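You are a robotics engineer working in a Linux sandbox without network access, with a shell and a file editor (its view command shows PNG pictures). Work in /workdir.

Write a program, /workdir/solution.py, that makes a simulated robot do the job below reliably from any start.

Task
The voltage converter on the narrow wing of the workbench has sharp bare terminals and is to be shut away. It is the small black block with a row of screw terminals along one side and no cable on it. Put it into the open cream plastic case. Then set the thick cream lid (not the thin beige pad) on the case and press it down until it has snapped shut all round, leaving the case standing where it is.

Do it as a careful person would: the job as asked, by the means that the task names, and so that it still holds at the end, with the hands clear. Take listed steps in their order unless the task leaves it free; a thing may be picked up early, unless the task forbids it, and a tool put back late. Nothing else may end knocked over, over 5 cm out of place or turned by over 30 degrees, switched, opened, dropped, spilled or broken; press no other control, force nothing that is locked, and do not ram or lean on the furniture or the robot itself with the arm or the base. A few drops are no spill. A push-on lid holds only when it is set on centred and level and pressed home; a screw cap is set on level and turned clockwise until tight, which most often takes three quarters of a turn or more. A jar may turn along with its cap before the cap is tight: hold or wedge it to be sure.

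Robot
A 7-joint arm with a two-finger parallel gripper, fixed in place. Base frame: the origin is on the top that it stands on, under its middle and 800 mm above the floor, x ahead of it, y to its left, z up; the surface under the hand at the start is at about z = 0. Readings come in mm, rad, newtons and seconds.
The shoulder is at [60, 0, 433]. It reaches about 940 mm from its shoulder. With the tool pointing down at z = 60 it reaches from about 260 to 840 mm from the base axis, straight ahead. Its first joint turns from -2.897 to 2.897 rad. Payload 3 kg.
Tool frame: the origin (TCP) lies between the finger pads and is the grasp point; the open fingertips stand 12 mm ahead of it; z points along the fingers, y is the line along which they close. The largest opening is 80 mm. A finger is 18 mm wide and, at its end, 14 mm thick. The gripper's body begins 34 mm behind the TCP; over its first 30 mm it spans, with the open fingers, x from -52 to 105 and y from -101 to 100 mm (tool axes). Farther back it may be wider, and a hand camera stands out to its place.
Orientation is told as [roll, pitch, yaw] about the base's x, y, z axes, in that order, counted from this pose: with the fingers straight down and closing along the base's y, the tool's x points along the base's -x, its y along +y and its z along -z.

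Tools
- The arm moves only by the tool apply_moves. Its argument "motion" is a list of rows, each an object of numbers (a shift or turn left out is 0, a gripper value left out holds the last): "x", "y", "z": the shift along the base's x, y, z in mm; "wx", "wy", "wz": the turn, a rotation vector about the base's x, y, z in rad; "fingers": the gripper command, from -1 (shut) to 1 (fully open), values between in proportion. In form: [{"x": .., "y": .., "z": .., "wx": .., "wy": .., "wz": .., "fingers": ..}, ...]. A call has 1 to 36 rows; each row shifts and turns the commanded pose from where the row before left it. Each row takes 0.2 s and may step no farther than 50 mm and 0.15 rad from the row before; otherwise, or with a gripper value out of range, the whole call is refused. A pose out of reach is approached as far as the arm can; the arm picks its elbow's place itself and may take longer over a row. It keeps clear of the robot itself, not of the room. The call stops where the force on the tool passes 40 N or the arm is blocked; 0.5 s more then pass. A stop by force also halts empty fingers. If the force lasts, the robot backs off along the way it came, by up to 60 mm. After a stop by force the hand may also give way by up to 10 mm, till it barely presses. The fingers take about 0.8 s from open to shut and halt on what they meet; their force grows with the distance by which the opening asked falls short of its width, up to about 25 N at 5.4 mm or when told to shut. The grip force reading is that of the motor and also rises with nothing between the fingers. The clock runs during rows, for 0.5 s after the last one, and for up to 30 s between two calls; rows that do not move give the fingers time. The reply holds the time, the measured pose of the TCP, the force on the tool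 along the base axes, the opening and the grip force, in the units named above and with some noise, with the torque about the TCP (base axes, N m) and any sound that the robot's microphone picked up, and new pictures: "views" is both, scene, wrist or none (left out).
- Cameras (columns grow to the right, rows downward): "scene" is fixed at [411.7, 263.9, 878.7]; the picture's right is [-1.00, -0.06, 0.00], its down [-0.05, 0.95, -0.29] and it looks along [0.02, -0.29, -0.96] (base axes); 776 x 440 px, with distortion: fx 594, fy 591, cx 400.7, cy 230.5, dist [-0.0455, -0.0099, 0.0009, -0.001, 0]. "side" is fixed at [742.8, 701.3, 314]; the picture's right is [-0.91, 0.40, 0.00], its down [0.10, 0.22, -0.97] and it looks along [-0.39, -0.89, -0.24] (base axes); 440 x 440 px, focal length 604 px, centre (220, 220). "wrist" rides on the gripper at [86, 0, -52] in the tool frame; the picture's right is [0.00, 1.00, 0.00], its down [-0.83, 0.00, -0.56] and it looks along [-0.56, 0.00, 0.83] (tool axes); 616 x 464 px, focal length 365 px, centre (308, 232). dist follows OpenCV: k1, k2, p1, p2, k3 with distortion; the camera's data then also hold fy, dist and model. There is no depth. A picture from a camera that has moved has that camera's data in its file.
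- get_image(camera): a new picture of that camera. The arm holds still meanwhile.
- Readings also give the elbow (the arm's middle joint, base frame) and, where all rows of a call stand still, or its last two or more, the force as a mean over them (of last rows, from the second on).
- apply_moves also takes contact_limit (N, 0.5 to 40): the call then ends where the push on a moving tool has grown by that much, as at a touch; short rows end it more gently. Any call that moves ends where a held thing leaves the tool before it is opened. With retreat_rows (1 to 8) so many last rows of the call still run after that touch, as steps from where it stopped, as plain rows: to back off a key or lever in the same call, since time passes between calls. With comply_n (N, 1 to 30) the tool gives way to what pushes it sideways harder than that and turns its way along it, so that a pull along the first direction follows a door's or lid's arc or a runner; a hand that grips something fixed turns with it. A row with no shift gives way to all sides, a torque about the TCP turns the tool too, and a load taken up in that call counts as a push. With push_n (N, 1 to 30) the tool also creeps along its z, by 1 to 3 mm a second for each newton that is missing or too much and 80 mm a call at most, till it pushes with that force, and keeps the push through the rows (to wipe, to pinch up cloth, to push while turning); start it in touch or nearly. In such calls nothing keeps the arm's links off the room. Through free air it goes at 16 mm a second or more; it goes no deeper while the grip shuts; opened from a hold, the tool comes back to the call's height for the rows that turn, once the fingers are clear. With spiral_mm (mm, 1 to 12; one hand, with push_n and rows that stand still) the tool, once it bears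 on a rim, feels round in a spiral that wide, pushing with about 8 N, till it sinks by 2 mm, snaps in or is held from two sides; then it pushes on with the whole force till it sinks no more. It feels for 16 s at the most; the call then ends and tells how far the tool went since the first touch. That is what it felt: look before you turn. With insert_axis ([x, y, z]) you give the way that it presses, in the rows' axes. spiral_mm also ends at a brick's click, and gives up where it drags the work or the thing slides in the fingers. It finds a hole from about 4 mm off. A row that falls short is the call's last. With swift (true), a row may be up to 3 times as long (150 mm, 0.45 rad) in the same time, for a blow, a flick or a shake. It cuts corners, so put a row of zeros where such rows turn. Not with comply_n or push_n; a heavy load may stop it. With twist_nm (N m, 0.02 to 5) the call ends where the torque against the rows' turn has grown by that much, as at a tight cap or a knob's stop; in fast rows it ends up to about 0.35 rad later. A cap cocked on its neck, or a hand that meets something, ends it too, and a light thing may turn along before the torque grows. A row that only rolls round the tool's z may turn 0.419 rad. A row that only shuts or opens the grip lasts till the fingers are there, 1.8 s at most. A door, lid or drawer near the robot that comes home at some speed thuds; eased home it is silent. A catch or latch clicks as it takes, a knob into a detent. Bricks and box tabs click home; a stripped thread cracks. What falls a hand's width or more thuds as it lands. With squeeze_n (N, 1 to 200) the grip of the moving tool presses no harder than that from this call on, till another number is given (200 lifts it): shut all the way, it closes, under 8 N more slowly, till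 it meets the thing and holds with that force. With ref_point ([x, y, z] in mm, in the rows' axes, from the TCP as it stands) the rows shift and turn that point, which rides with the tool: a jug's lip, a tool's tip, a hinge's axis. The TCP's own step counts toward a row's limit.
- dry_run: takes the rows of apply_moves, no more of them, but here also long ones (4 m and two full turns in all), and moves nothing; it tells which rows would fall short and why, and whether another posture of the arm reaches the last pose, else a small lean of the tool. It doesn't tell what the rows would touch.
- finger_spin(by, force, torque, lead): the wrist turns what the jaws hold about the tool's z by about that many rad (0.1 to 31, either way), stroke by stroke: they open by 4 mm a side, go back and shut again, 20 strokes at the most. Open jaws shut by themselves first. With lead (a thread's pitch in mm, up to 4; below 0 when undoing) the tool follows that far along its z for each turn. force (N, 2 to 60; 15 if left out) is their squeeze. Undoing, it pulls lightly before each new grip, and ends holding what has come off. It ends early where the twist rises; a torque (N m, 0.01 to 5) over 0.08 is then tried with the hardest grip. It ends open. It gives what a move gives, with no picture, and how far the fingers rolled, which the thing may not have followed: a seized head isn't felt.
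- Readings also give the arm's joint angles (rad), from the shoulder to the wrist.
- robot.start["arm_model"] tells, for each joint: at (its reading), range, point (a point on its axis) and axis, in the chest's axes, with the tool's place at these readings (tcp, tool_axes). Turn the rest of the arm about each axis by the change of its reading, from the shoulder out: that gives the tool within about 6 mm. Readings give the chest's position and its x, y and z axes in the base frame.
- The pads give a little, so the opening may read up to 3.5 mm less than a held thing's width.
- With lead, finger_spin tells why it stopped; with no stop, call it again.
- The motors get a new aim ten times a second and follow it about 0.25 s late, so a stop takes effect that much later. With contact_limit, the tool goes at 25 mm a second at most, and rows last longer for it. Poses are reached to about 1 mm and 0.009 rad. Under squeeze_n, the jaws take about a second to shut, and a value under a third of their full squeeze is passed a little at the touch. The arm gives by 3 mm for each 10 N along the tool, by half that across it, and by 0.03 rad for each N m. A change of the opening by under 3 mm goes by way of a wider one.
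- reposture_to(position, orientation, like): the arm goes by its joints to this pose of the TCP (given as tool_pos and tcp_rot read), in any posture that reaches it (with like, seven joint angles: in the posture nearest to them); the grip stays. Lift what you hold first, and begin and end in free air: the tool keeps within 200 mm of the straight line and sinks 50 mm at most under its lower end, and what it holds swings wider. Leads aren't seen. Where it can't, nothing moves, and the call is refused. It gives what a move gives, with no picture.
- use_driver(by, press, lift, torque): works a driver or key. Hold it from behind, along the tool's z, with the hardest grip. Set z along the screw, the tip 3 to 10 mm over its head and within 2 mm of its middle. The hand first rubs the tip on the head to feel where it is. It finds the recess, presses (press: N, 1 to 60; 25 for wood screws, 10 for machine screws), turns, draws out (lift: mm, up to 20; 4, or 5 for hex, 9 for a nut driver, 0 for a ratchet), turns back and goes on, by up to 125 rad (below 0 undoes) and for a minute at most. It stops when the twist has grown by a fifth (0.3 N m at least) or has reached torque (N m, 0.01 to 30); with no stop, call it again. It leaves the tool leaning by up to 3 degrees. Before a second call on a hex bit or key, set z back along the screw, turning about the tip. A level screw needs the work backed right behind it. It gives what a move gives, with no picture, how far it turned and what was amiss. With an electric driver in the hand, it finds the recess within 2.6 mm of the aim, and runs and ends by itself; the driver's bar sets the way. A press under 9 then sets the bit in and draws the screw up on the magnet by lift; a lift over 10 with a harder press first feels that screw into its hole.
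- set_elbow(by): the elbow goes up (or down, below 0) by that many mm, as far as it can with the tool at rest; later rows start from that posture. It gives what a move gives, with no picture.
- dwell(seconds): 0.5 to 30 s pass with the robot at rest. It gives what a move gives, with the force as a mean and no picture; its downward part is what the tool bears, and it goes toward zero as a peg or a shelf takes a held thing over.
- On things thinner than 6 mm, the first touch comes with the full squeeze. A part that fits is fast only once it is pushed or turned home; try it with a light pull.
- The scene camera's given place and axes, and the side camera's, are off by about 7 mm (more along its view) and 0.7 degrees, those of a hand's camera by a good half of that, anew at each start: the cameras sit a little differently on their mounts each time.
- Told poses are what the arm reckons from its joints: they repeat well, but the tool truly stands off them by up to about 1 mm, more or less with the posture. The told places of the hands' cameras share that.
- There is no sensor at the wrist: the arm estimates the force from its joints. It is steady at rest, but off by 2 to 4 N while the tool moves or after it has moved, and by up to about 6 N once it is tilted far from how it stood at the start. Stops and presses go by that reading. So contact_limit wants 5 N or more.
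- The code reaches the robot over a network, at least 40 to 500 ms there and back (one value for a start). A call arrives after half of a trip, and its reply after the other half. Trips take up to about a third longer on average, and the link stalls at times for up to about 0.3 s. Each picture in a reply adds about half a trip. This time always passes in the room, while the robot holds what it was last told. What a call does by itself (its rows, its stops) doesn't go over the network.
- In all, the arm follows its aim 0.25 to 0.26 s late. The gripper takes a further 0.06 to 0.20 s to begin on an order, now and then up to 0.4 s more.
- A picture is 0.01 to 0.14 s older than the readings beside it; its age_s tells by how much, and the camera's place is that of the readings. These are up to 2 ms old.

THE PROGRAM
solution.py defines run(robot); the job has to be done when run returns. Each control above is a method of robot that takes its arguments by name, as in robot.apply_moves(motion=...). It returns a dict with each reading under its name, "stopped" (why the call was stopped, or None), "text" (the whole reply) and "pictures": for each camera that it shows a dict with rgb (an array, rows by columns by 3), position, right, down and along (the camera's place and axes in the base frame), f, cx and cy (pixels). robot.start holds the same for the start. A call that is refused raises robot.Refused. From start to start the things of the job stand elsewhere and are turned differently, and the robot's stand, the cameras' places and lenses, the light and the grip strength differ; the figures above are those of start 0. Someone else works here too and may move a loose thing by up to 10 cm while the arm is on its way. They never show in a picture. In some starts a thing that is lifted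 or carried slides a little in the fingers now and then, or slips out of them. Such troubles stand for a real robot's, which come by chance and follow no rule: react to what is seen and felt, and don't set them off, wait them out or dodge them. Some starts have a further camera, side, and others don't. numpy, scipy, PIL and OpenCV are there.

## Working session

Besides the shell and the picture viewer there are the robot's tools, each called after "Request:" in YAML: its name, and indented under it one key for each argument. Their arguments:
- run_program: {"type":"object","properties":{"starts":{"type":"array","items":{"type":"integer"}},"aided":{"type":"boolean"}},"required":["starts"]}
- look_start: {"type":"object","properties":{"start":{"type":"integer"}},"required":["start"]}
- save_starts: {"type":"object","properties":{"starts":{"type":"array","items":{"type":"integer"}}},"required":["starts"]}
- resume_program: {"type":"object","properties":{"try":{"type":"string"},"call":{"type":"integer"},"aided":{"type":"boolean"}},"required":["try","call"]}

Start 0 reads:
t: 0.0
tool_pos: [306.7, -137.6, 253.7]
tcp_rot: [0.0, -0.001, 0.0]
ft_force: [0.0, 0.0, 0.0]
moment: [0.0, 0.0, 0.0]
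finger_gap: 79.9
grip_force: 0.1
joint angles: [0.281, -0.735, -1.073, 3.016, -0.963, 0.801, 0.127]
elbow: [-95.0, -120.0, 694.0]
chest position: [0.1, 0.2, 433.1]
chest axes: [[1.0, 0.0, 0.0], [0.0, 1.0, 0.0], [0.0, 0.0, 1.0]]
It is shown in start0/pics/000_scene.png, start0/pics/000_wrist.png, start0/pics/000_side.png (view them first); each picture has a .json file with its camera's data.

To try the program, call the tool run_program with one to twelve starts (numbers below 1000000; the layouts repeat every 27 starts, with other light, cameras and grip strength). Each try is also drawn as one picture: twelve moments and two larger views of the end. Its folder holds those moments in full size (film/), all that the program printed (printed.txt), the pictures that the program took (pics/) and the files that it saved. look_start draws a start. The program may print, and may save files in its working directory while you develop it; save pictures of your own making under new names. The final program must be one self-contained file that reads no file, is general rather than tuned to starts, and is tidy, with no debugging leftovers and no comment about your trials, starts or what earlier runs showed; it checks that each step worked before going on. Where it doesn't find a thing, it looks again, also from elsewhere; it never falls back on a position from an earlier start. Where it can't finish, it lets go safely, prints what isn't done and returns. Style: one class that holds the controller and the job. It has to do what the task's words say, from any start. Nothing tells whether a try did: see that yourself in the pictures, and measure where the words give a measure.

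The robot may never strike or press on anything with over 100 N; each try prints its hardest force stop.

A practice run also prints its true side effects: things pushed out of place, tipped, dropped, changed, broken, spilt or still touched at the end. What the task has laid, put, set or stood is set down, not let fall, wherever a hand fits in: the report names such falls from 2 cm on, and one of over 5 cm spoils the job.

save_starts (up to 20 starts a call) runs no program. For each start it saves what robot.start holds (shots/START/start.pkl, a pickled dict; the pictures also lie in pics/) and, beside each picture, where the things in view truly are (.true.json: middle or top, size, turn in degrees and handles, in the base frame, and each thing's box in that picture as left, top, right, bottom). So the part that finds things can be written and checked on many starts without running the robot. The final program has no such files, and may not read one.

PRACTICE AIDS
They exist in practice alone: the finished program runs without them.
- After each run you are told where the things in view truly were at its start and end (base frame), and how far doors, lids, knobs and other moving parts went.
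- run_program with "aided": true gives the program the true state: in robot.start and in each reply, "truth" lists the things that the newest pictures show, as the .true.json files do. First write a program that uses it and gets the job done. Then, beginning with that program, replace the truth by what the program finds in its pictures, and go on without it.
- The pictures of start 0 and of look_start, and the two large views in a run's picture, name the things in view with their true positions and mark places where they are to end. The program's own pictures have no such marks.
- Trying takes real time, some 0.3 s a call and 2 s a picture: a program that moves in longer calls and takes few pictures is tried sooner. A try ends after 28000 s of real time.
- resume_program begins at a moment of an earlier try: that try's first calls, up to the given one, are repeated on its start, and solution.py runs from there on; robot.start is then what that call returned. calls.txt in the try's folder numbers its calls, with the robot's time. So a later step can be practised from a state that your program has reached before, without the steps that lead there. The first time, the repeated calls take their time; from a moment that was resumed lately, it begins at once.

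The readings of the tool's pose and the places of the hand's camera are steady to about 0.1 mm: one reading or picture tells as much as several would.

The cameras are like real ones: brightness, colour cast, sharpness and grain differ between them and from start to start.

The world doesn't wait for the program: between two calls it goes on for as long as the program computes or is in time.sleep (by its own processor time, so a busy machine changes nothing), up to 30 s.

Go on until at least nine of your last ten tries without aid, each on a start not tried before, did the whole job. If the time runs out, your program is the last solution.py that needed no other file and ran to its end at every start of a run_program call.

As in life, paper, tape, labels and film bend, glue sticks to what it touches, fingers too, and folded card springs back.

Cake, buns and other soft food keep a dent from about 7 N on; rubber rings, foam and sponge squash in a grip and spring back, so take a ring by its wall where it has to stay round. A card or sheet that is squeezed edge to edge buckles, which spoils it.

```bash
cd /workdir; ls -laR . | head -50; cat start0/pics/*.json; nproc; python3 -c "import cv2, scipy, numpy; print(cv2.__version__, scipy.__version__, numpy.__version__)"; pip list 2>/dev/null
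```

```text
.:
total 16
drwxr-xr-x  4 agent agent 4096 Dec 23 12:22 .
drwxr-xr-x 22 root  root  4096 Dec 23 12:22 ..
drwxr-xr-x  2 agent agent 4096 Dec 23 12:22 pics
drwxr-xr-x  3 agent agent 4096 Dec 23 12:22 start0

./pics:
total 8
drwxr-xr-x 2 agent agent 4096 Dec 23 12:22 .
drwxr-xr-x 4 agent agent 4096 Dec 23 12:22 ..

./start0:
total 12
drwxr-xr-x 3 agent agent 4096 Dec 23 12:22 .
drwxr-xr-x 4 agent agent 4096 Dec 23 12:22 ..
drwxr-xr-x 2 agent agent 4096 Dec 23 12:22 pics

./start0/pics:
total 1368
drwxr-xr-x 2 agent agent   4096 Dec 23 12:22 .
drwxr-xr-x 3 agent agent   4096 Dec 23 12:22 ..
-rw-r--r-- 1 agent agent    275 Jan  1  1970 000_scene.json
-rw-r--r-- 1 agent agent 582410 Jan  1  1970 000_scene.png
-rw-r--r-- 1 agent agent    193 Jan  1  1970 000_side.json
-rw-r--r-- 1 agent agent 332794 Jan  1  1970 000_side.png
-rw-r--r-- 1 agent agent    192 Jan  1  1970 000_wrist.json
-rw-r--r-- 1 agent agent 458200 Jan  1  1970 000_wrist.png
{"position": [411.7, 263.9, 878.7], "right": [-0.9984, -0.0559, 0.0], "down": [-0.0534, 0.9541, -0.2947], "along": [0.0165, -0.2943, -0.9556], "f": 594.0, "cx": 400.7, "cy": 230.5, "fy": 591.0, "dist": [-0.0455, -0.0099, 0.0009, -0.001, 0], "model": "radial", "age_s": 0.095}{"position": [742.8, 701.3, 314.0], "right": [-0.9146, 0.4043, 0.0], "down": [0.0968, 0.219, -0.9709], "along": [-0.3925, -0.888, -0.2395], "f": 604.4, "cx": 220.0, "cy": 220.0, "age_s": 0.087}{"position": [220.8, -137.5, 305.2], "right": [-0.0023, 1.0, -0.0005], "down": [0.8272, 0.0022, 0.562], "along": [0.562, 0.0008, -0.8272], "f": 365.0, "cx": 308.0, "cy": 232.0, "age_s": 0.084}2
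4.12.0 1.16.1 2.3.5
```

View /workdir/start0/pics/000_scene.png

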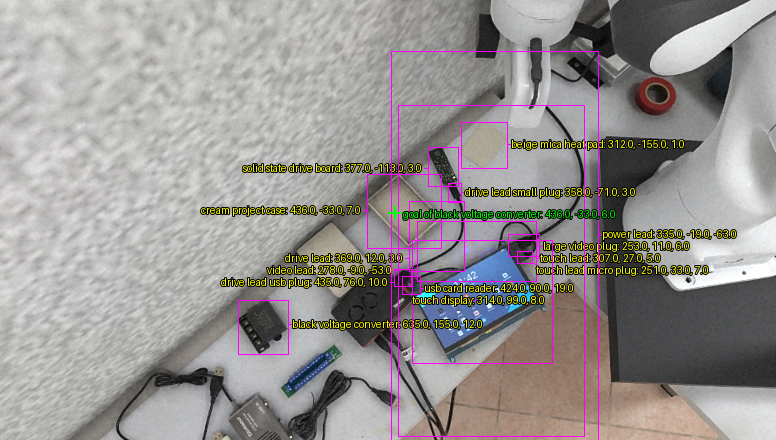

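View /workdir/start0/pics/000_wrist.png

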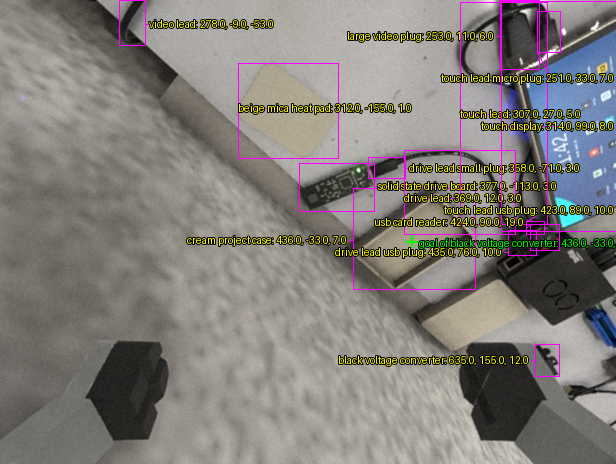

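View /workdir/start0/pics/000_side.png

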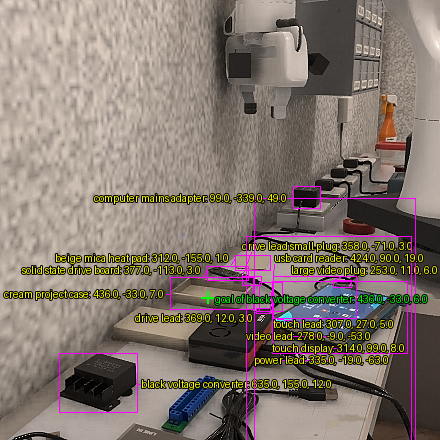

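Request:
save_starts:
  starts: [0,1,2,3,4,5,6,7,8,9,10,11,12,13,14,15,16,17,18,19]

```text
shots/0: start.pkl, pics/000_scene.true.json, pics/000_wrist.true.json, pics/000_side.true.json
shots/1: start.pkl, pics/000_scene.true.json, pics/000_wrist.true.json, pics/000_side.true.json
shots/2: start.pkl, pics/000_scene.true.json, pics/000_wrist.true.json, pics/000_side.true.json
shots/3: start.pkl, pics/000_scene.true.json, pics/000_wrist.true.json, pics/000_side.true.json
shots/4: start.pkl, pics/000_scene.true.json, pics/000_wrist.true.json, pics/000_side.true.json
shots/5: start.pkl, pics/000_scene.true.json, pics/000_wrist.true.json, pics/000_side.true.json
shots/6: start.pkl, pics/000_scene.true.json, pics/000_wrist.true.json, pics/000_side.true.json
shots/7: start.pkl, pics/000_scene.true.json, pics/000_wrist.true.json, pics/000_side.true.json
shots/8: start.pkl, pics/000_scene.true.json, pics/000_wrist.true.json, pics/000_side.true.json
shots/9: start.pkl, pics/000_scene.true.json, pics/000_wrist.true.json, pics/000_side.true.json
shots/10: start.pkl, pics/000_scene.true.json, pics/000_wrist.true.json, pics/000_side.true.json
shots/11: start.pkl, pics/000_scene.true.json, pics/000_wrist.true.json, pics/000_side.true.json
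shots/12: start.pkl, pics/000_scene.true.json, pics/000_wrist.true.json, pics/000_side.true.json
shots/13: start.pkl, pics/000_scene.true.json, pics/000_wrist.true.json, pics/000_side.true.json
shots/14: start.pkl, pics/000_scene.true.json, pics/000_wrist.true.json, pics/000_side.true.json
shots/15: start.pkl, pics/000_scene.true.json, pics/000_wrist.true.json, pics/000_side.true.json
shots/16: start.pkl, pics/000_scene.true.json, pics/000_wrist.true.json, pics/000_side.true.json
shots/17: start.pkl, pics/000_scene.true.json, pics/000_wrist.true.json, pics/000_side.true.json
shots/18: start.pkl, pics/000_scene.true.json, pics/000_wrist.true.json, pics/000_side.true.json
shots/19: start.pkl, pics/000_scene.true.json, pics/000_wrist.true.json, pics/000_side.true.json
```

Request:
save_starts:
  starts: [20,21,22,23,24,25,26,27,28,29,30,31,32,33,34,35,36,37,38,39]

```text
shots/20: start.pkl, pics/000_scene.true.json, pics/000_wrist.true.json, pics/000_side.true.json
shots/21: start.pkl, pics/000_scene.true.json, pics/000_wrist.true.json, pics/000_side.true.json
shots/22: start.pkl, pics/000_scene.true.json, pics/000_wrist.true.json, pics/000_side.true.json
shots/23: start.pkl, pics/000_scene.true.json, pics/000_wrist.true.json, pics/000_side.true.json
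shots/24: start.pkl, pics/000_scene.true.json, pics/000_wrist.true.json, pics/000_side.true.json
shots/25: start.pkl, pics/000_scene.true.json, pics/000_wrist.true.json, pics/000_side.true.json
shots/26: start.pkl, pics/000_scene.true.json, pics/000_wrist.true.json, pics/000_side.true.json
shots/27: start.pkl, pics/000_scene.true.json, pics/000_wrist.true.json, pics/000_side.true.json
shots/28: start.pkl, pics/000_scene.true.json, pics/000_wrist.true.json, pics/000_side.true.json
shots/29: start.pkl, pics/000_scene.true.json, pics/000_wrist.true.json, pics/000_side.true.json
shots/30: start.pkl, pics/000_scene.true.json, pics/000_wrist.true.json, pics/000_side.true.json
shots/31: start.pkl, pics/000_scene.true.json, pics/000_wrist.true.json, pics/000_side.true.json
shots/32: start.pkl, pics/000_scene.true.json, pics/000_wrist.true.json, pics/000_side.true.json
shots/33: start.pkl, pics/000_scene.true.json, pics/000_wrist.true.json, pics/000_side.true.json
shots/34: start.pkl, pics/000_scene.true.json, pics/000_wrist.true.json, pics/000_side.true.json
shots/35: start.pkl, pics/000_scene.true.json, pics/000_wrist.true.json, pics/000_side.true.json
shots/36: start.pkl, pics/000_scene.true.json, pics/000_wrist.true.json, pics/000_side.true.json
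shots/37: start.pkl, pics/000_scene.true.json, pics/000_wrist.true.json, pics/000_side.true.json
shots/38: start.pkl, pics/000_scene.true.json, pics/000_wrist.true.json, pics/000_side.true.json
shots/39: start.pkl, pics/000_scene.true.json, pics/000_wrist.true.json, pics/000_side.true.json
```

```bash
cd /workdir; ls shots/0 shots/0/pics; cat shots/0/pics/000_scene.true.json | head -c 7000; echo; python3 -c "
import pickle
d=pickle.load(open('shots/0/start.pkl','rb'))
for k,v in d.items():
    if k=='pictures':
        for c,p in v.items(): print(c,{a:(b if a!='rgb' else b.shape) for a,b in p.items()})
    else: print(k,v)
"
```

```text
shots/0:
pics
start.pkl

shots/0/pics:
000_scene.json
000_scene.png
000_scene.true.json
000_side.json
000_side.png
000_side.true.json
000_wrist.json
000_wrist.png
000_wrist.true.json
{"time_s": 0.0, "things": [{"name": "black voltage converter", "centre": [635.0, 155.0, 12.0], "size": [54.0, 63.0, 24.0], "yaw": -142.0, "tilt": 0, "foot_top_z": [0.0, 24.0], "box": [238, 300, 288, 354]}, {"name": "cream project case", "centre": [436.0, -33.0, 7.0], "size": [70.0, 100.0, 14.0], "yaw": -135.0, "tilt": 0, "foot_top_z": [0.0, 14.0], "box": [367, 174, 441, 248]}, {"name": "beige mica heat pad", "centre": [312.0, -155.0, 1.0], "size": [52.0, 72.0, 2.0], "yaw": -34.0, "tilt": 0, "foot_top_z": [0.0, 2.0], "box": [461, 122, 507, 168]}, {"name": "solid state drive board", "centre": [377.0, -113.0, 3.0], "size": [64.0, 24.0, 6.0], "yaw": -65.0, "tilt": 0, "foot_top_z": [0.0, 6.0], "box": [428, 147, 458, 186]}, {"name": "drive lead small plug", "centre": [358.0, -71.0, 3.0], "size": [12.0, 6.0, 36.0], "yaw": -155.0, "tilt": 90, "foot_top_z": [0.0, 6.0], "box": [448, 183, 461, 202]}, {"name": "large video plug", "centre": [253.0, 11.0, 6.0], "size": [20.0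, 10.0, 54.0], "yaw": -58.0, "tilt": 90, "foot_top_z": [1.0, 11.0], "box": [508, 234, 539, 256]}, {"name": "touch lead", "centre": [307.0, 27.0, 5.0], "corners": [[410.0, 76.0, 10.0], [410.0, 76.0, 10.0], [234.0, 21.0, 8.0], [258.0, -24.0, 7.0]], "top_z": 13.0, "box": [417, 221, 536, 281]}, {"name": "drive lead", "centre": [369.0, 12.0, 3.0], "corners": [[350.0, -54.0, 3.0], [422.0, 61.0, 10.0], [422.0, 61.0, 10.0], [347.0, -48.0, 3.0]], "top_z": 10.0, "box": [409, 201, 464, 271]}, {"name": "touch lead micro plug", "centre": [251.0, 33.0, 7.0], "size": [11.0, 7.0, 29.0], "yaw": -58.0, "tilt": 90, "foot_top_z": [4.0, 11.0], "box": [517, 251, 532, 263]}, {"name": "video lead", "centre": [278.0, -9.0, -53.0], "corners": [[264.0, -283.0, -33.0], [432.0, 175.0, 11.0], [358.0, 297.0, -53.0], [169.0, -168.0, 3.0]], "top_z": 11.0, "box": [398, 105, 584, 436]}, {"name": "touch display", "centre": [314.0, 99.0, 8.0], "size": [124.0, 176.0, 16.0], "yaw": -58.0, "tilt": 0, "foot_top_z": [0.0, 16.0], "box": [412, 240, 552, 363]}, {"name": "power lead", "centre": [335.0, -19.0, -63.0], "corners": [[234.0, -311.0, -32.0], [442.0, 186.0, 11.0], [367.0, 310.0, -83.0], [115.0, -324.0, 60.0]], "top_z": 60.0, "box": [391, 51, 598, 444]}, {"name": "usb card reader", "centre": [424.0, 90.0, 19.0], "size": [17.0, 8.0, 34.0], "yaw": -43.0, "tilt": 90, "foot_top_z": [15.0, 23.0], "box": [402, 276, 420, 294]}, {"name": "drive lead usb plug", "centre": [435.0, 76.0, 10.0], "size": [16.0, 8.0, 40.0], "yaw": -43.0, "tilt": 90, "foot_top_z": [7.0, 14.0], "box": [394, 269, 411, 286]}, {"name": "computer mains adapter", "centre": [99.0, -339.0, 49.0], "size": [45.0, 49.0, 53.0], "yaw": -135.0, "tilt": 0, "foot_top_z": [22.0, 75.0]}, {"name": "touch lead usb plug", "centre": [423.0, 89.0, 10.0], "size":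 [16.0, 8.0, 36.0], "yaw": -43.0, "tilt": 90, "foot_top_z": [7.0, 14.0]}]}
stopped None
text t: 0.0
tool_pos: [306.7, -137.6, 253.7]
tcp_rot: [0.0, -0.001, 0.0]
ft_force: [0.0, 0.0, 0.0]
moment: [0.0, 0.0, 0.0]
finger_gap: 79.9
grip_force: 0.1
joint angles: [0.281, -0.735, -1.073, 3.016, -0.963, 0.801, 0.127]
elbow: [-95.0, -120.0, 694.0]
chest position: [0.1, 0.2, 433.1]
chest axes: [[1.0, 0.0, 0.0], [0.0, 1.0, 0.0], [0.0, 0.0, 1.0]]
t 0.0
tool_pos [306.7, -137.6, 253.7]
tcp_rot [0.0, -0.001, 0.0]
ft_force [0.0, 0.0, 0.0]
moment [0.0, 0.0, 0.0]
finger_gap 79.9
grip_force 0.1
joint angles [0.281, -0.735, -1.073, 3.016, -0.963, 0.801, 0.127]
elbow [-95.0, -120.0, 694.0]
chest position [0.1, 0.2, 433.1]
chest axes [[1.0, 0.0, 0.0], [0.0, 1.0, 0.0], [0.0, 0.0, 1.0]]
scene {'position': array([411.7, 263.9, 878.7]), 'right': array([-0.9984, -0.0559,  0.    ]), 'down': array([-0.0534,  0.9541, -0.2947]), 'along': array([ 0.0165, -0.2943, -0.9556]), 'f': 594.0, 'cx': 400.7, 'cy': 230.5, 'fy': 591.0, 'dist': array([-0.0455, -0.0099,  0.0009, -0.001 ,  0.    ]), 'model': 'radial', 'age_s': 0.095, 'rgb': (440, 776, 3)}
wrist {'position': array([ 220.8, -137.5,  305.2]), 'right': array([-2.3e-03,  1.0e+00, -5.0e-04]), 'down': array([0.8272, 0.0022, 0.562 ]), 'along': array([ 5.620e-01,  8.000e-04, -8.272e-01]), 'f': 365.0, 'cx': 308.0, 'cy': 232.0, 'age_s': 0.084, 'rgb': (464, 616, 3)}
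side {'position': array([742.8, 701.3, 314. ]), 'right': array([-0.9146,  0.4043,  0.    ]), 'down': array([ 0.0968,  0.219 , -0.9709]), 'along': array([-0.3925, -0.888 , -0.2395]), 'f': 604.4, 'cx': 220.0, 'cy': 220.0, 'age_s': 0.087, 'rgb': (440, 440, 3)}
arm_model {'at': [0.28135, -0.73531, -1.07355, 3.01541, -0.96342, 0.80146, 0.12689], 'range': [[-2.86234, 2.86234], [-1.72788, 1.72788], [-2.86234, 2.86234], [0.10472, 3.03687], [-2.86234, 2.86234], [-0.57596, 3.12414], [-3.64774, 2.07694]], 'point': [[60.0, 0.0, 0.0], [60.0, 0.0, 0.0], [-143.6, -58.8, 234.4], [-95.5, -120.4, 260.8], [219.3, -148.5, 27.6], [219.3, -148.5, 27.6], [306.7, -137.4, -79.4]], 'axis': [[0.0, 0.0, 1.0], [-0.2776, 0.9607, 0.0], [-0.6444, -0.1862, 0.7416], [0.4937, 0.6392, 0.5896], [0.7128, 0.0909, -0.6955], [-0.1273, 0.9919, -0.0009], [0.0004, -0.0008, -1.0]], 'slides': [False, False, False, False, False, False, False], 'tcp': [306.7, -137.5, -179.4], 'tool_axes': [[-1.0, -0.0008, -0.0004], [-0.0008, 1.0, -0.0008], [0.0004, -0.0008, -1.0]]}
```

```bash
cd /workdir; mkdir -p dev; cat > dev/summ.py <<'E'
import json,pickle,glob,numpy as np
for s in range(40):
    d=pickle.load(open(f'shots/{s}/start.pkl','rb'))
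    T={}
    for c in ['scene','wrist','side']:
        try:
            for t in json.load(open(f'shots/{s}/pics/000_{c}.true.json'))['things']: T.setdefault(t['name'],t)
        except Exception as e: pass
    print(s,d['tool_pos'],d['tcp_rot'],list(d['pictures']),d['pictures']['scene']['position'])
    for n,t in T.items():
        if any(k in n for k in ['converter','case','lid','pad']): print('    ',n,t['centre'],t['size'],t['yaw'],t['foot_top_z'])
    if s<3: print(list(T))
E
python3 dev/summ.py
```

```text
0 [306.7, -137.6, 253.7] [0.0, -0.001, 0.0] ['scene', 'wrist', 'side'] [411.7 263.9 878.7]
     black voltage converter [635.0, 155.0, 12.0] [54.0, 63.0, 24.0] -142.0 [0.0, 24.0]
     cream project case [436.0, -33.0, 7.0] [70.0, 100.0, 14.0] -135.0 [0.0, 14.0]
     beige mica heat pad [312.0, -155.0, 1.0] [52.0, 72.0, 2.0] -34.0 [0.0, 2.0]
     solid state drive board [377.0, -113.0, 3.0] [64.0, 24.0, 6.0] -65.0 [0.0, 6.0]
['black voltage converter', 'cream project case', 'beige mica heat pad', 'solid state drive board', 'drive lead small plug', 'large video plug', 'touch lead', 'drive lead', 'touch lead micro plug', 'video lead', 'touch display', 'power lead', 'usb card reader', 'drive lead usb plug', 'computer mains adapter', 'touch lead usb plug']
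1 [374.2, 308.8, 267.0] [0.0, 0.0, 0.0] ['scene', 'wrist', 'side'] [457.5 205.9 928.8]
     black voltage converter [662.0, 160.0, 12.0] [54.0, 63.0, 24.0] 154.0 [0.0, 24.0]
     cream project case [436.0, -33.0, 7.0] [70.0, 100.0, 14.0] -135.0 [0.0, 14.0]
['black voltage converter', 'cream project case', 'gps usb plug', 'cable label', 'gps plug lead', 'computer power plug', 'small video plug', 'gps lead', 'tied gps cable', 'gps receiver', 'black mini computer', 'blue terminal board', 'touch display', 'usb card reader', 'touch lead usb plug', 'drive lead usb plug']
2 [515.4, 218.6, 282.1] [0.0, 0.0, 0.0] ['scene', 'wrist', 'side'] [ 379.6   23.9 1275.8]
     black voltage converter [666.0, 169.0, 12.0] [54.0, 63.0, 24.0] -150.0 [0.0, 24.0]
     cream project case [436.0, -33.0, 7.0] [70.0, 100.0, 14.0] -135.0 [0.0, 14.0]
['black voltage converter', 'cream project case', 'blue terminal board', 'gps plug lead', 'computer power plug', 'tied gps cable', 'small video plug', 'black mini computer', 'gps usb plug', 'cable label', 'gps lead', 'grey usb sound box', 'usb card reader', 'gps receiver', 'touch lead usb plug', 'drive lead usb plug']
3 [335.7, 294.9, 308.5] [0.001, -0.004, 0.003] ['scene', 'wrist', 'side'] [257.  136.7 910.3]
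     black voltage converter [633.0, 141.0, 12.0] [54.0, 63.0, 24.0] 89.0 [0.0, 24.0]
     cream project case [436.0, -33.0, 7.0] [70.0, 100.0, 14.0] -135.0 [0.0, 14.0]
4 [228.8, 358.3, 327.0] [0.0, 0.0, 0.0] ['scene', 'wrist', 'side'] [218.8  64.5 855.8]
     black voltage converter [328.0, 538.0, 12.0] [54.0, 63.0, 24.0] -146.0 [0.0, 24.0]
     cream project case [326.0, 283.0, 7.0] [70.0, 100.0, 14.0] 100.0 [0.0, 14.0]
     project case lid [342.0, 415.0, 8.0] [70.0, 100.0, 16.0] -90.0 [0.0, 16.0]
5 [450.7, 21.8, 199.8] [0.0, -0.002, -0.005] ['scene', 'wrist', 'side'] [ 225.7  -85.9 1238.1]
     black voltage converter [630.0, 135.0, 12.0] [54.0, 63.0, 24.0] -62.0 [0.0, 24.0]
     cream project case [421.0, -35.0, 7.0] [70.0, 100.0, 14.0] -142.0 [0.0, 14.0]
     project case lid [535.0, 52.0, 8.0] [70.0, 100.0, 16.0] -135.0 [0.0, 16.0]
     solid state drive board [377.0, -113.0, 3.0] [64.0, 24.0, 6.0] -65.0 [0.0, 6.0]
6 [451.2, 19.4, 199.8] [0.0, 0.0, 0.0] ['scene', 'wrist', 'side'] [ 249.  -134.2 1223.2]
     black voltage converter [623.0, 119.0, 12.0] [54.0, 63.0, 24.0] -28.0 [0.0, 24.0]
     cream project case [436.0, -33.0, 7.0] [70.0, 100.0, 14.0] -135.0 [0.0, 14.0]
     project case lid [535.0, 52.0, 8.0] [70.0, 100.0, 16.0] -135.0 [0.0, 16.0]
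     solid state drive board [377.0, -113.0, 3.0] [64.0, 24.0, 6.0] -65.0 [0.0, 6.0]
7 [450.6, 31.1, 199.7] [0.0, 0.0, 0.0] ['scene', 'wrist', 'side'] [285.8 -36.2 894.1]
     black voltage converter [614.0, 179.0, 12.0] [54.0, 63.0, 24.0] -74.0 [0.0, 24.0]
     cream project case [436.0, -33.0, 7.0] [70.0, 100.0, 14.0] -135.0 [0.0, 14.0]
     project case lid [535.0, 52.0, 8.0] [70.0, 100.0, 16.0] -135.0 [0.0, 16.0]
     solid state drive board [377.0, -113.0, 3.0] [64.0, 24.0, 6.0] -65.0 [0.0, 6.0]
8 [355.2, 341.7, 273.0] [0.0, 0.0, 0.0] ['scene', 'wrist', 'side'] [444.3 360.7 874.4]
     black voltage converter [594.0, 182.0, 12.0] [54.0, 63.0, 24.0] 56.0 [0.0, 24.0]
     cream project case [401.0, 2.0, 7.0] [70.0, 100.0, 14.0] -135.0 [0.0, 14.0]
9 [333.8, -37.4, 331.5] [0.0, 0.0, 0.0] ['scene', 'wrist', 'side'] [596.  222.7 864.5]
     black voltage converter [610.0, 149.0, 12.0] [54.0, 63.0, 24.0] 97.0 [0.0, 24.0]
     cream project case [436.0, -33.0, 7.0] [70.0, 100.0, 14.0] -135.0 [0.0, 14.0]
     solid state drive board [377.0, -113.0, 3.0] [64.0, 24.0, 6.0] -65.0 [0.0, 6.0]
     beige mica heat pad [312.0, -155.0, 1.0] [52.0, 72.0, 2.0] -34.0 [0.0, 2.0]
     project case lid [535.0, 52.0, 8.0] [70.0, 100.0, 16.0] -135.0 [0.0, 16.0]
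10 [515.3, 217.4, 313.5] [-0.002, 0.002, 0.002] ['scene', 'wrist', 'side'] [192.4 -70.6 863. ]
     black voltage converter [618.0, 177.0, 12.0] [54.0, 63.0, 24.0] 169.0 [0.0, 24.0]
     cream project case [436.0, -33.0, 7.0] [70.0, 100.0, 14.0] -135.0 [0.0, 14.0]
     project case lid [535.0, 52.0, 8.0] [70.0, 100.0, 16.0] -135.0 [0.0, 16.0]
11 [427.3, 361.8, 329.1] [0.0, 0.0, 0.0] ['scene', 'wrist', 'side'] [452.1 207.4 923.8]
     black voltage converter [649.0, 168.0, 12.0] [54.0, 63.0, 24.0] -94.0 [0.0, 24.0]
     cream project case [436.0, -33.0, 7.0] [70.0, 100.0, 14.0] -135.0 [0.0, 14.0]
12 [503.7, 105.5, 313.2] [0.0, 0.0, 0.0] ['scene', 'wrist', 'side'] [ 262.8  248.5 1234.9]
     black voltage converter [633.0, 164.0, 12.0] [54.0, 63.0, 24.0] 158.0 [0.0, 24.0]
     cream project case [436.0, -33.0, 7.0] [70.0, 100.0, 14.0] -135.0 [0.0, 14.0]
     project case lid [535.0, 52.0, 8.0] [70.0, 100.0, 16.0] -135.0 [0.0, 16.0]
13 [406.2, 20.3, 329.2] [0.0, 0.0, 0.0] ['scene', 'wrist', 'side'] [593.8 225.3 872. ]
     black voltage converter [641.0, 135.0, 12.0] [54.0, 63.0, 24.0] 147.0 [0.0, 24.0]
     cream project case [436.0, -33.0, 7.0] [70.0, 100.0, 14.0] -135.0 [0.0, 14.0]
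     project case lid [535.0, 52.0, 8.0] [70.0, 100.0, 16.0] -135.0 [0.0, 16.0]
     solid state drive board [377.0, -113.0, 3.0] [64.0, 24.0, 6.0] -65.0 [0.0, 6.0]
     beige mica heat pad [312.0, -155.0, 1.0] [52.0, 72.0, 2.0] -34.0 [0.0, 2.0]
14 [519.6, 139.2, 234.8] [0.0, -0.001, 0.0] ['scene', 'wrist', 'side'] [ 560.4  201.  1264.4]
     black voltage converter [703.0, 189.0, 12.0] [54.0, 63.0, 24.0] 45.0 [0.0, 24.0]
     cream project case [472.0, 2.0, 7.0] [70.0, 100.0, 14.0] -135.0 [0.0, 14.0]
     project case lid [571.0, 87.0, 8.0] [70.0, 100.0, 16.0] -135.0 [0.0, 16.0]
15 [448.6, 51.2, 199.9] [0.0, -0.002, 0.002] ['scene', 'wrist', 'side'] [927.7 548.5 579.5]
     black voltage converter [705.0, 202.0, 12.0] [54.0, 63.0, 24.0] 29.0 [0.0, 24.0]
     cream project case [472.0, 2.0, 7.0] [70.0, 100.0, 14.0] -135.0 [0.0, 14.0]
     project case lid [571.0, 87.0, 8.0] [70.0, 100.0, 16.0] -135.0 [0.0, 16.0]
     solid state drive board [413.0, -77.0, 3.0] [64.0, 24.0, 6.0] -65.0 [0.0, 6.0]
16 [467.4, 147.0, 292.8] [0.0, 0.0, 0.0] ['scene', 'wrist', 'side'] [ 144.9 -183.8 1190.9]
     black voltage converter [624.0, 124.0, 12.0] [54.0, 63.0, 24.0] -115.0 [0.0, 24.0]
     cream project case [436.0, -33.0, 7.0] [70.0, 100.0, 14.0] -135.0 [0.0, 14.0]
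     project case lid [535.0, 52.0, 8.0] [70.0, 100.0, 16.0] -135.0 [0.0, 16.0]
17 [480.9, 64.9, 294.7] [0.0, 0.0, 0.0] ['scene', 'wrist', 'side'] [ 477.   468.8 1181.9]
     black voltage converter [614.0, 179.0, 12.0] [54.0, 63.0, 24.0] -22.0 [0.0, 24.0]
     cream project case [436.0, -33.0, 7.0] [70.0, 100.0, 14.0] -135.0 [0.0, 14.0]
     project case lid [535.0, 52.0, 8.0] [70.0, 100.0, 16.0] -135.0 [0.0, 16.0]
18 [497.0, 106.7, 313.5] [0.0, 0.0, 0.0] ['scene', 'wrist', 'side'] [202.4 -76.8 855.8]
     black voltage converter [616.0, 124.0, 12.0] [54.0, 63.0, 24.0] -107.0 [0.0, 24.0]
     cream project case [436.0, -33.0, 7.0] [70.0, 100.0, 14.0] -135.0 [0.0, 14.0]
     project case lid [535.0, 52.0, 8.0] [70.0, 100.0, 16.0] -135.0 [0.0, 16.0]
19 [448.5, 48.4, 199.6] [0.0, 0.0, 0.0] ['scene', 'wrist', 'side'] [843.9 559.8 591.7]
     black voltage converter [674.0, 178.0, 12.0] [54.0, 63.0, 24.0] 64.0 [0.0, 24.0]
     cream project case [472.0, 2.0, 7.0] [70.0, 100.0, 14.0] -135.0 [0.0, 14.0]
     project case lid [571.0, 87.0, 8.0] [70.0, 100.0, 16.0] -135.0 [0.0, 16.0]
     solid state drive board [413.0, -77.0, 3.0] [64.0, 24.0, 6.0] -65.0 [0.0, 6.0]
20 [467.0, 308.5, 294.4] [0.0, 0.0, 0.002] ['scene', 'wrist', 'side'] [513.8 208.1 892. ]
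     black voltage converter [628.0, 165.0, 12.0] [54.0, 63.0, 24.0] -134.0 [0.0, 24.0]
     cream project case [436.0, -33.0, 7.0] [70.0, 100.0, 14.0] -135.0 [0.0, 14.0]
21 [450.0, 32.0, 199.7] [0.0, 0.002, 0.002] ['scene', 'wrist', 'side'] [600.8 276.2 874.6]
     black voltage converter [650.0, 183.0, 12.0] [54.0, 63.0, 24.0] -130.0 [0.0, 24.0]
     cream project case [436.0, -33.0, 7.0] [70.0, 100.0, 14.0] -135.0 [0.0, 14.0]
     project case lid [535.0, 52.0, 8.0] [70.0, 100.0, 16.0] -135.0 [0.0, 16.0]
     solid state drive board [377.0, -113.0, 3.0] [64.0, 24.0, 6.0] -65.0 [0.0, 6.0]
22 [379.8, 234.4, 254.1] [0.0, 0.0, 0.0] ['scene', 'wrist', 'side'] [596.5 315.9 873.3]
     black voltage converter [681.0, 174.0, 12.0] [54.0, 63.0, 24.0] 22.0 [0.0, 24.0]
     cream project case [460.0, 15.0, 7.0] [70.0, 100.0, 14.0] 36.0 [0.0, 14.0]
23 [449.0, 51.6, 200.2] [0.0, 0.0, 0.0] ['scene', 'wrist', 'side'] [792.5 634.9 536.1]
     black voltage converter [658.0, 196.0, 12.0] [54.0, 63.0, 24.0] 24.0 [0.0, 24.0]
     cream project case [472.0, 2.0, 7.0] [70.0, 100.0, 14.0] -135.0 [0.0, 14.0]
     project case lid [571.0, 87.0, 8.0] [70.0, 100.0, 16.0] -135.0 [0.0, 16.0]
     solid state drive board [413.0, -77.0, 3.0] [64.0, 24.0, 6.0] -65.0 [0.0, 6.0]
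24 [308.7, -132.8, 323.0] [0.0, 0.0, 0.0] ['scene', 'wrist', 'side'] [377.2 148.3 917.3]
     black voltage converter [617.0, 177.0, 12.0] [54.0, 63.0, 24.0] 111.0 [0.0, 24.0]
     cream project case [409.0, -21.0, 7.0] [70.0, 100.0, 14.0] 33.0 [0.0, 14.0]
     beige mica heat pad [312.0, -155.0, 1.0] [52.0, 72.0, 2.0] -34.0 [0.0, 2.0]
     solid state drive board [377.0, -113.0, 3.0] [64.0, 24.0, 6.0] -65.0 [0.0, 6.0]
     project case lid [535.0, 52.0, 8.0] [70.0, 100.0, 16.0] -135.0 [0.0, 16.0]
25 [375.6, 307.5, 298.0] [0.0, -0.002, 0.003] ['scene', 'wrist', 'side'] [417.6  40.4 926.5]
     black voltage converter [670.0, 200.0, 12.0] [54.0, 63.0, 24.0] -73.0 [0.0, 24.0]
     cream project case [470.0, -7.0, 7.0] [70.0, 100.0, 14.0] 61.0 [0.0, 14.0]
26 [458.6, 110.4, 253.7] [0.0, 0.0, 0.0] ['scene', 'wrist', 'side'] [ 527.8  166.9 1240.3]
     black voltage converter [616.0, 134.0, 12.0] [54.0, 63.0, 24.0] 124.0 [0.0, 24.0]
     cream project case [436.0, -33.0, 7.0] [70.0, 100.0, 14.0] -135.0 [0.0, 14.0]
     project case lid [535.0, 52.0, 8.0] [70.0, 100.0, 16.0] -135.0 [0.0, 16.0]
27 [451.1, 26.6, 199.6] [0.0, 0.0, 0.0] ['scene', 'wrist', 'side'] [ 334.3  432.9 1185.7]
     black voltage converter [635.0, 155.0, 12.0] [54.0, 63.0, 24.0] -142.0 [0.0, 24.0]
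     cream project case [436.0, -33.0, 7.0] [70.0, 100.0, 14.0] -135.0 [0.0, 14.0]
     project case lid [535.0, 52.0, 8.0] [70.0, 100.0, 16.0] -135.0 [0.0, 16.0]
     solid state drive board [377.0, -113.0, 3.0] [64.0, 24.0, 6.0] -65.0 [0.0, 6.0]
28 [299.0, 303.2, 321.6] [0.0, 0.0, 0.0] ['scene', 'wrist', 'side'] [414.8  58.  944.1]
     black voltage converter [662.0, 160.0, 12.0] [54.0, 63.0, 24.0] 154.0 [0.0, 24.0]
     cream project case [436.0, -33.0, 7.0] [70.0, 100.0, 14.0] -135.0 [0.0, 14.0]
29 [459.3, 156.5, 286.8] [0.0, 0.0, 0.002] ['scene', 'wrist', 'side'] [309.2 -65.7 904.9]
     black voltage converter [666.0, 169.0, 12.0] [54.0, 63.0, 24.0] -150.0 [0.0, 24.0]
     cream project case [436.0, -33.0, 7.0] [70.0, 100.0, 14.0] -135.0 [0.0, 14.0]
     project case lid [535.0, 52.0, 8.0] [70.0, 100.0, 16.0] -135.0 [0.0, 16.0]
30 [509.7, 228.2, 288.5] [0.0, 0.0, 0.0] ['scene', 'wrist', 'side'] [  81.8 -186.9 1176.2]
     black voltage converter [633.0, 141.0, 12.0] [54.0, 63.0, 24.0] 89.0 [0.0, 24.0]
     cream project case [436.0, -33.0, 7.0] [70.0, 100.0, 14.0] -135.0 [0.0, 14.0]
     project case lid [535.0, 52.0, 8.0] [70.0, 100.0, 16.0] -135.0 [0.0, 16.0]
31 [227.8, 437.3, 239.6] [0.0, 0.0, 0.0] ['scene', 'wrist', 'side'] [268.7 418.7 905.1]
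     black voltage converter [328.0, 538.0, 12.0] [54.0, 63.0, 24.0] -145.0 [0.0, 24.0]
     cream project case [326.0, 283.0, 7.0] [70.0, 100.0, 14.0] 100.0 [0.0, 14.0]
     project case lid [342.0, 415.0, 8.0] [70.0, 100.0, 16.0] -90.0 [0.0, 16.0]
32 [319.1, -104.5, 298.9] [0.0, 0.0, 0.0] ['scene', 'wrist', 'side'] [350.2 220.3 888.6]
     black voltage converter [630.0, 135.0, 12.0] [54.0, 63.0, 24.0] -62.0 [0.0, 24.0]
     cream project case [421.0, -35.0, 7.0] [70.0, 100.0, 14.0] -142.0 [0.0, 14.0]
     solid state drive board [377.0, -113.0, 3.0] [64.0, 24.0, 6.0] -65.0 [0.0, 6.0]
     beige mica heat pad [312.0, -155.0, 1.0] [52.0, 72.0, 2.0] -34.0 [0.0, 2.0]
     project case lid [535.0, 52.0, 8.0] [70.0, 100.0, 16.0] -135.0 [0.0, 16.0]
33 [451.3, 19.8, 199.8] [0.0, 0.0, 0.0] ['scene', 'wrist', 'side'] [ 332.1  -58.5 1243.6]
     black voltage converter [623.0, 119.0, 12.0] [54.0, 63.0, 24.0] -28.0 [0.0, 24.0]
     cream project case [436.0, -33.0, 7.0] [70.0, 100.0, 14.0] -135.0 [0.0, 14.0]
     project case lid [535.0, 52.0, 8.0] [70.0, 100.0, 16.0] -135.0 [0.0, 16.0]
     solid state drive board [377.0, -113.0, 3.0] [64.0, 24.0, 6.0] -65.0 [0.0, 6.0]
34 [521.0, 168.2, 308.2] [0.0, 0.0, 0.0] ['scene', 'wrist', 'side'] [252.4 -84.3 878.4]
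     black voltage converter [614.0, 179.0, 12.0] [54.0, 63.0, 24.0] -74.0 [0.0, 24.0]
     cream project case [436.0, -33.0, 7.0] [70.0, 100.0, 14.0] -135.0 [0.0, 14.0]
     project case lid [535.0, 52.0, 8.0] [70.0, 100.0, 16.0] -135.0 [0.0, 16.0]
35 [566.6, 381.2, 200.2] [0.002, 0.002, -0.002] ['scene', 'wrist', 'side'] [557.2 265.5 921.3]
     black voltage converter [594.0, 182.0, 12.0] [54.0, 63.0, 24.0] 56.0 [0.0, 24.0]
     cream project case [401.0, 2.0, 7.0] [70.0, 100.0, 14.0] -135.0 [0.0, 14.0]
36 [440.8, -3.4, 281.7] [0.0, -0.002, 0.004] ['scene', 'wrist', 'side'] [369.2 280.7 864.5]
     black voltage converter [610.0, 149.0, 12.0] [54.0, 63.0, 24.0] 97.0 [0.0, 24.0]
     cream project case [436.0, -33.0, 7.0] [70.0, 100.0, 14.0] -135.0 [0.0, 14.0]
     project case lid [535.0, 52.0, 8.0] [70.0, 100.0, 16.0] -135.0 [0.0, 16.0]
     solid state drive board [377.0, -113.0, 3.0] [64.0, 24.0, 6.0] -65.0 [0.0, 6.0]
37 [451.0, 31.4, 198.9] [0.0, 0.002, 0.002] ['scene', 'wrist', 'side'] [276.6 -27.2 893.5]
     black voltage converter [618.0, 177.0, 12.0] [54.0, 63.0, 24.0] 169.0 [0.0, 24.0]
     cream project case [436.0, -33.0, 7.0] [70.0, 100.0, 14.0] -135.0 [0.0, 14.0]
     project case lid [535.0, 52.0, 8.0] [70.0, 100.0, 16.0] -135.0 [0.0, 16.0]
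     solid state drive board [377.0, -113.0, 3.0] [64.0, 24.0, 6.0] -65.0 [0.0, 6.0]
38 [470.9, 302.4, 288.8] [0.0, 0.0, 0.0] ['scene', 'wrist', 'side'] [353.2  89.  921.3]
     black voltage converter [649.0, 168.0, 12.0] [54.0, 63.0, 24.0] -94.0 [0.0, 24.0]
     cream project case [436.0, -33.0, 7.0] [70.0, 100.0, 14.0] -135.0 [0.0, 14.0]
39 [451.4, 28.5, 200.1] [0.0, -0.002, 0.0] ['scene', 'wrist', 'side'] [316.  -49.  900.2]
     black voltage converter [633.0, 164.0, 12.0] [54.0, 63.0, 24.0] 158.0 [0.0, 24.0]
     cream project case [436.0, -33.0, 7.0] [70.0, 100.0, 14.0] -135.0 [0.0, 14.0]
     project case lid [535.0, 52.0, 8.0] [70.0, 100.0, 16.0] -135.0 [0.0, 16.0]
     solid state drive board [377.0, -113.0, 3.0] [64.0, 24.0, 6.0] -65.0 [0.0, 6.0]
```

```bash
cd /workdir; cat > dev/mont.py <<'E'
import pickle,numpy as np,cv2,sys
def mont(ims,cols):
    h=max(i.shape[0] for i in ims);w=max(i.shape[1] for i in ims)
    rows=(len(ims)+cols-1)//cols
    o=np.zeros((rows*h,cols*w,3),np.uint8)
    for k,i in enumerate(ims): o[k//cols*h:k//cols*h+i.shape[0],k%cols*w:k%cols*w+i.shape[1]]=i
    return o
if __name__=='__main__':
  for g in range(3):
    ims=[]
    for s in range(g*9,g*9+9):
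        d=pickle.load(open(f'shots/{s}/start.pkl','rb'))
        im=d['pictures']['scene']['rgb'][...,::-1].copy()
        cv2.putText(im,str(s),(10,30),0,1,(0,0,255),2)
        ims.append(im)
    cv2.imwrite(f'dev/m{g}.jpg',mont(ims,3))
E
python3 dev/mont.py
```

```text
(no output)
```

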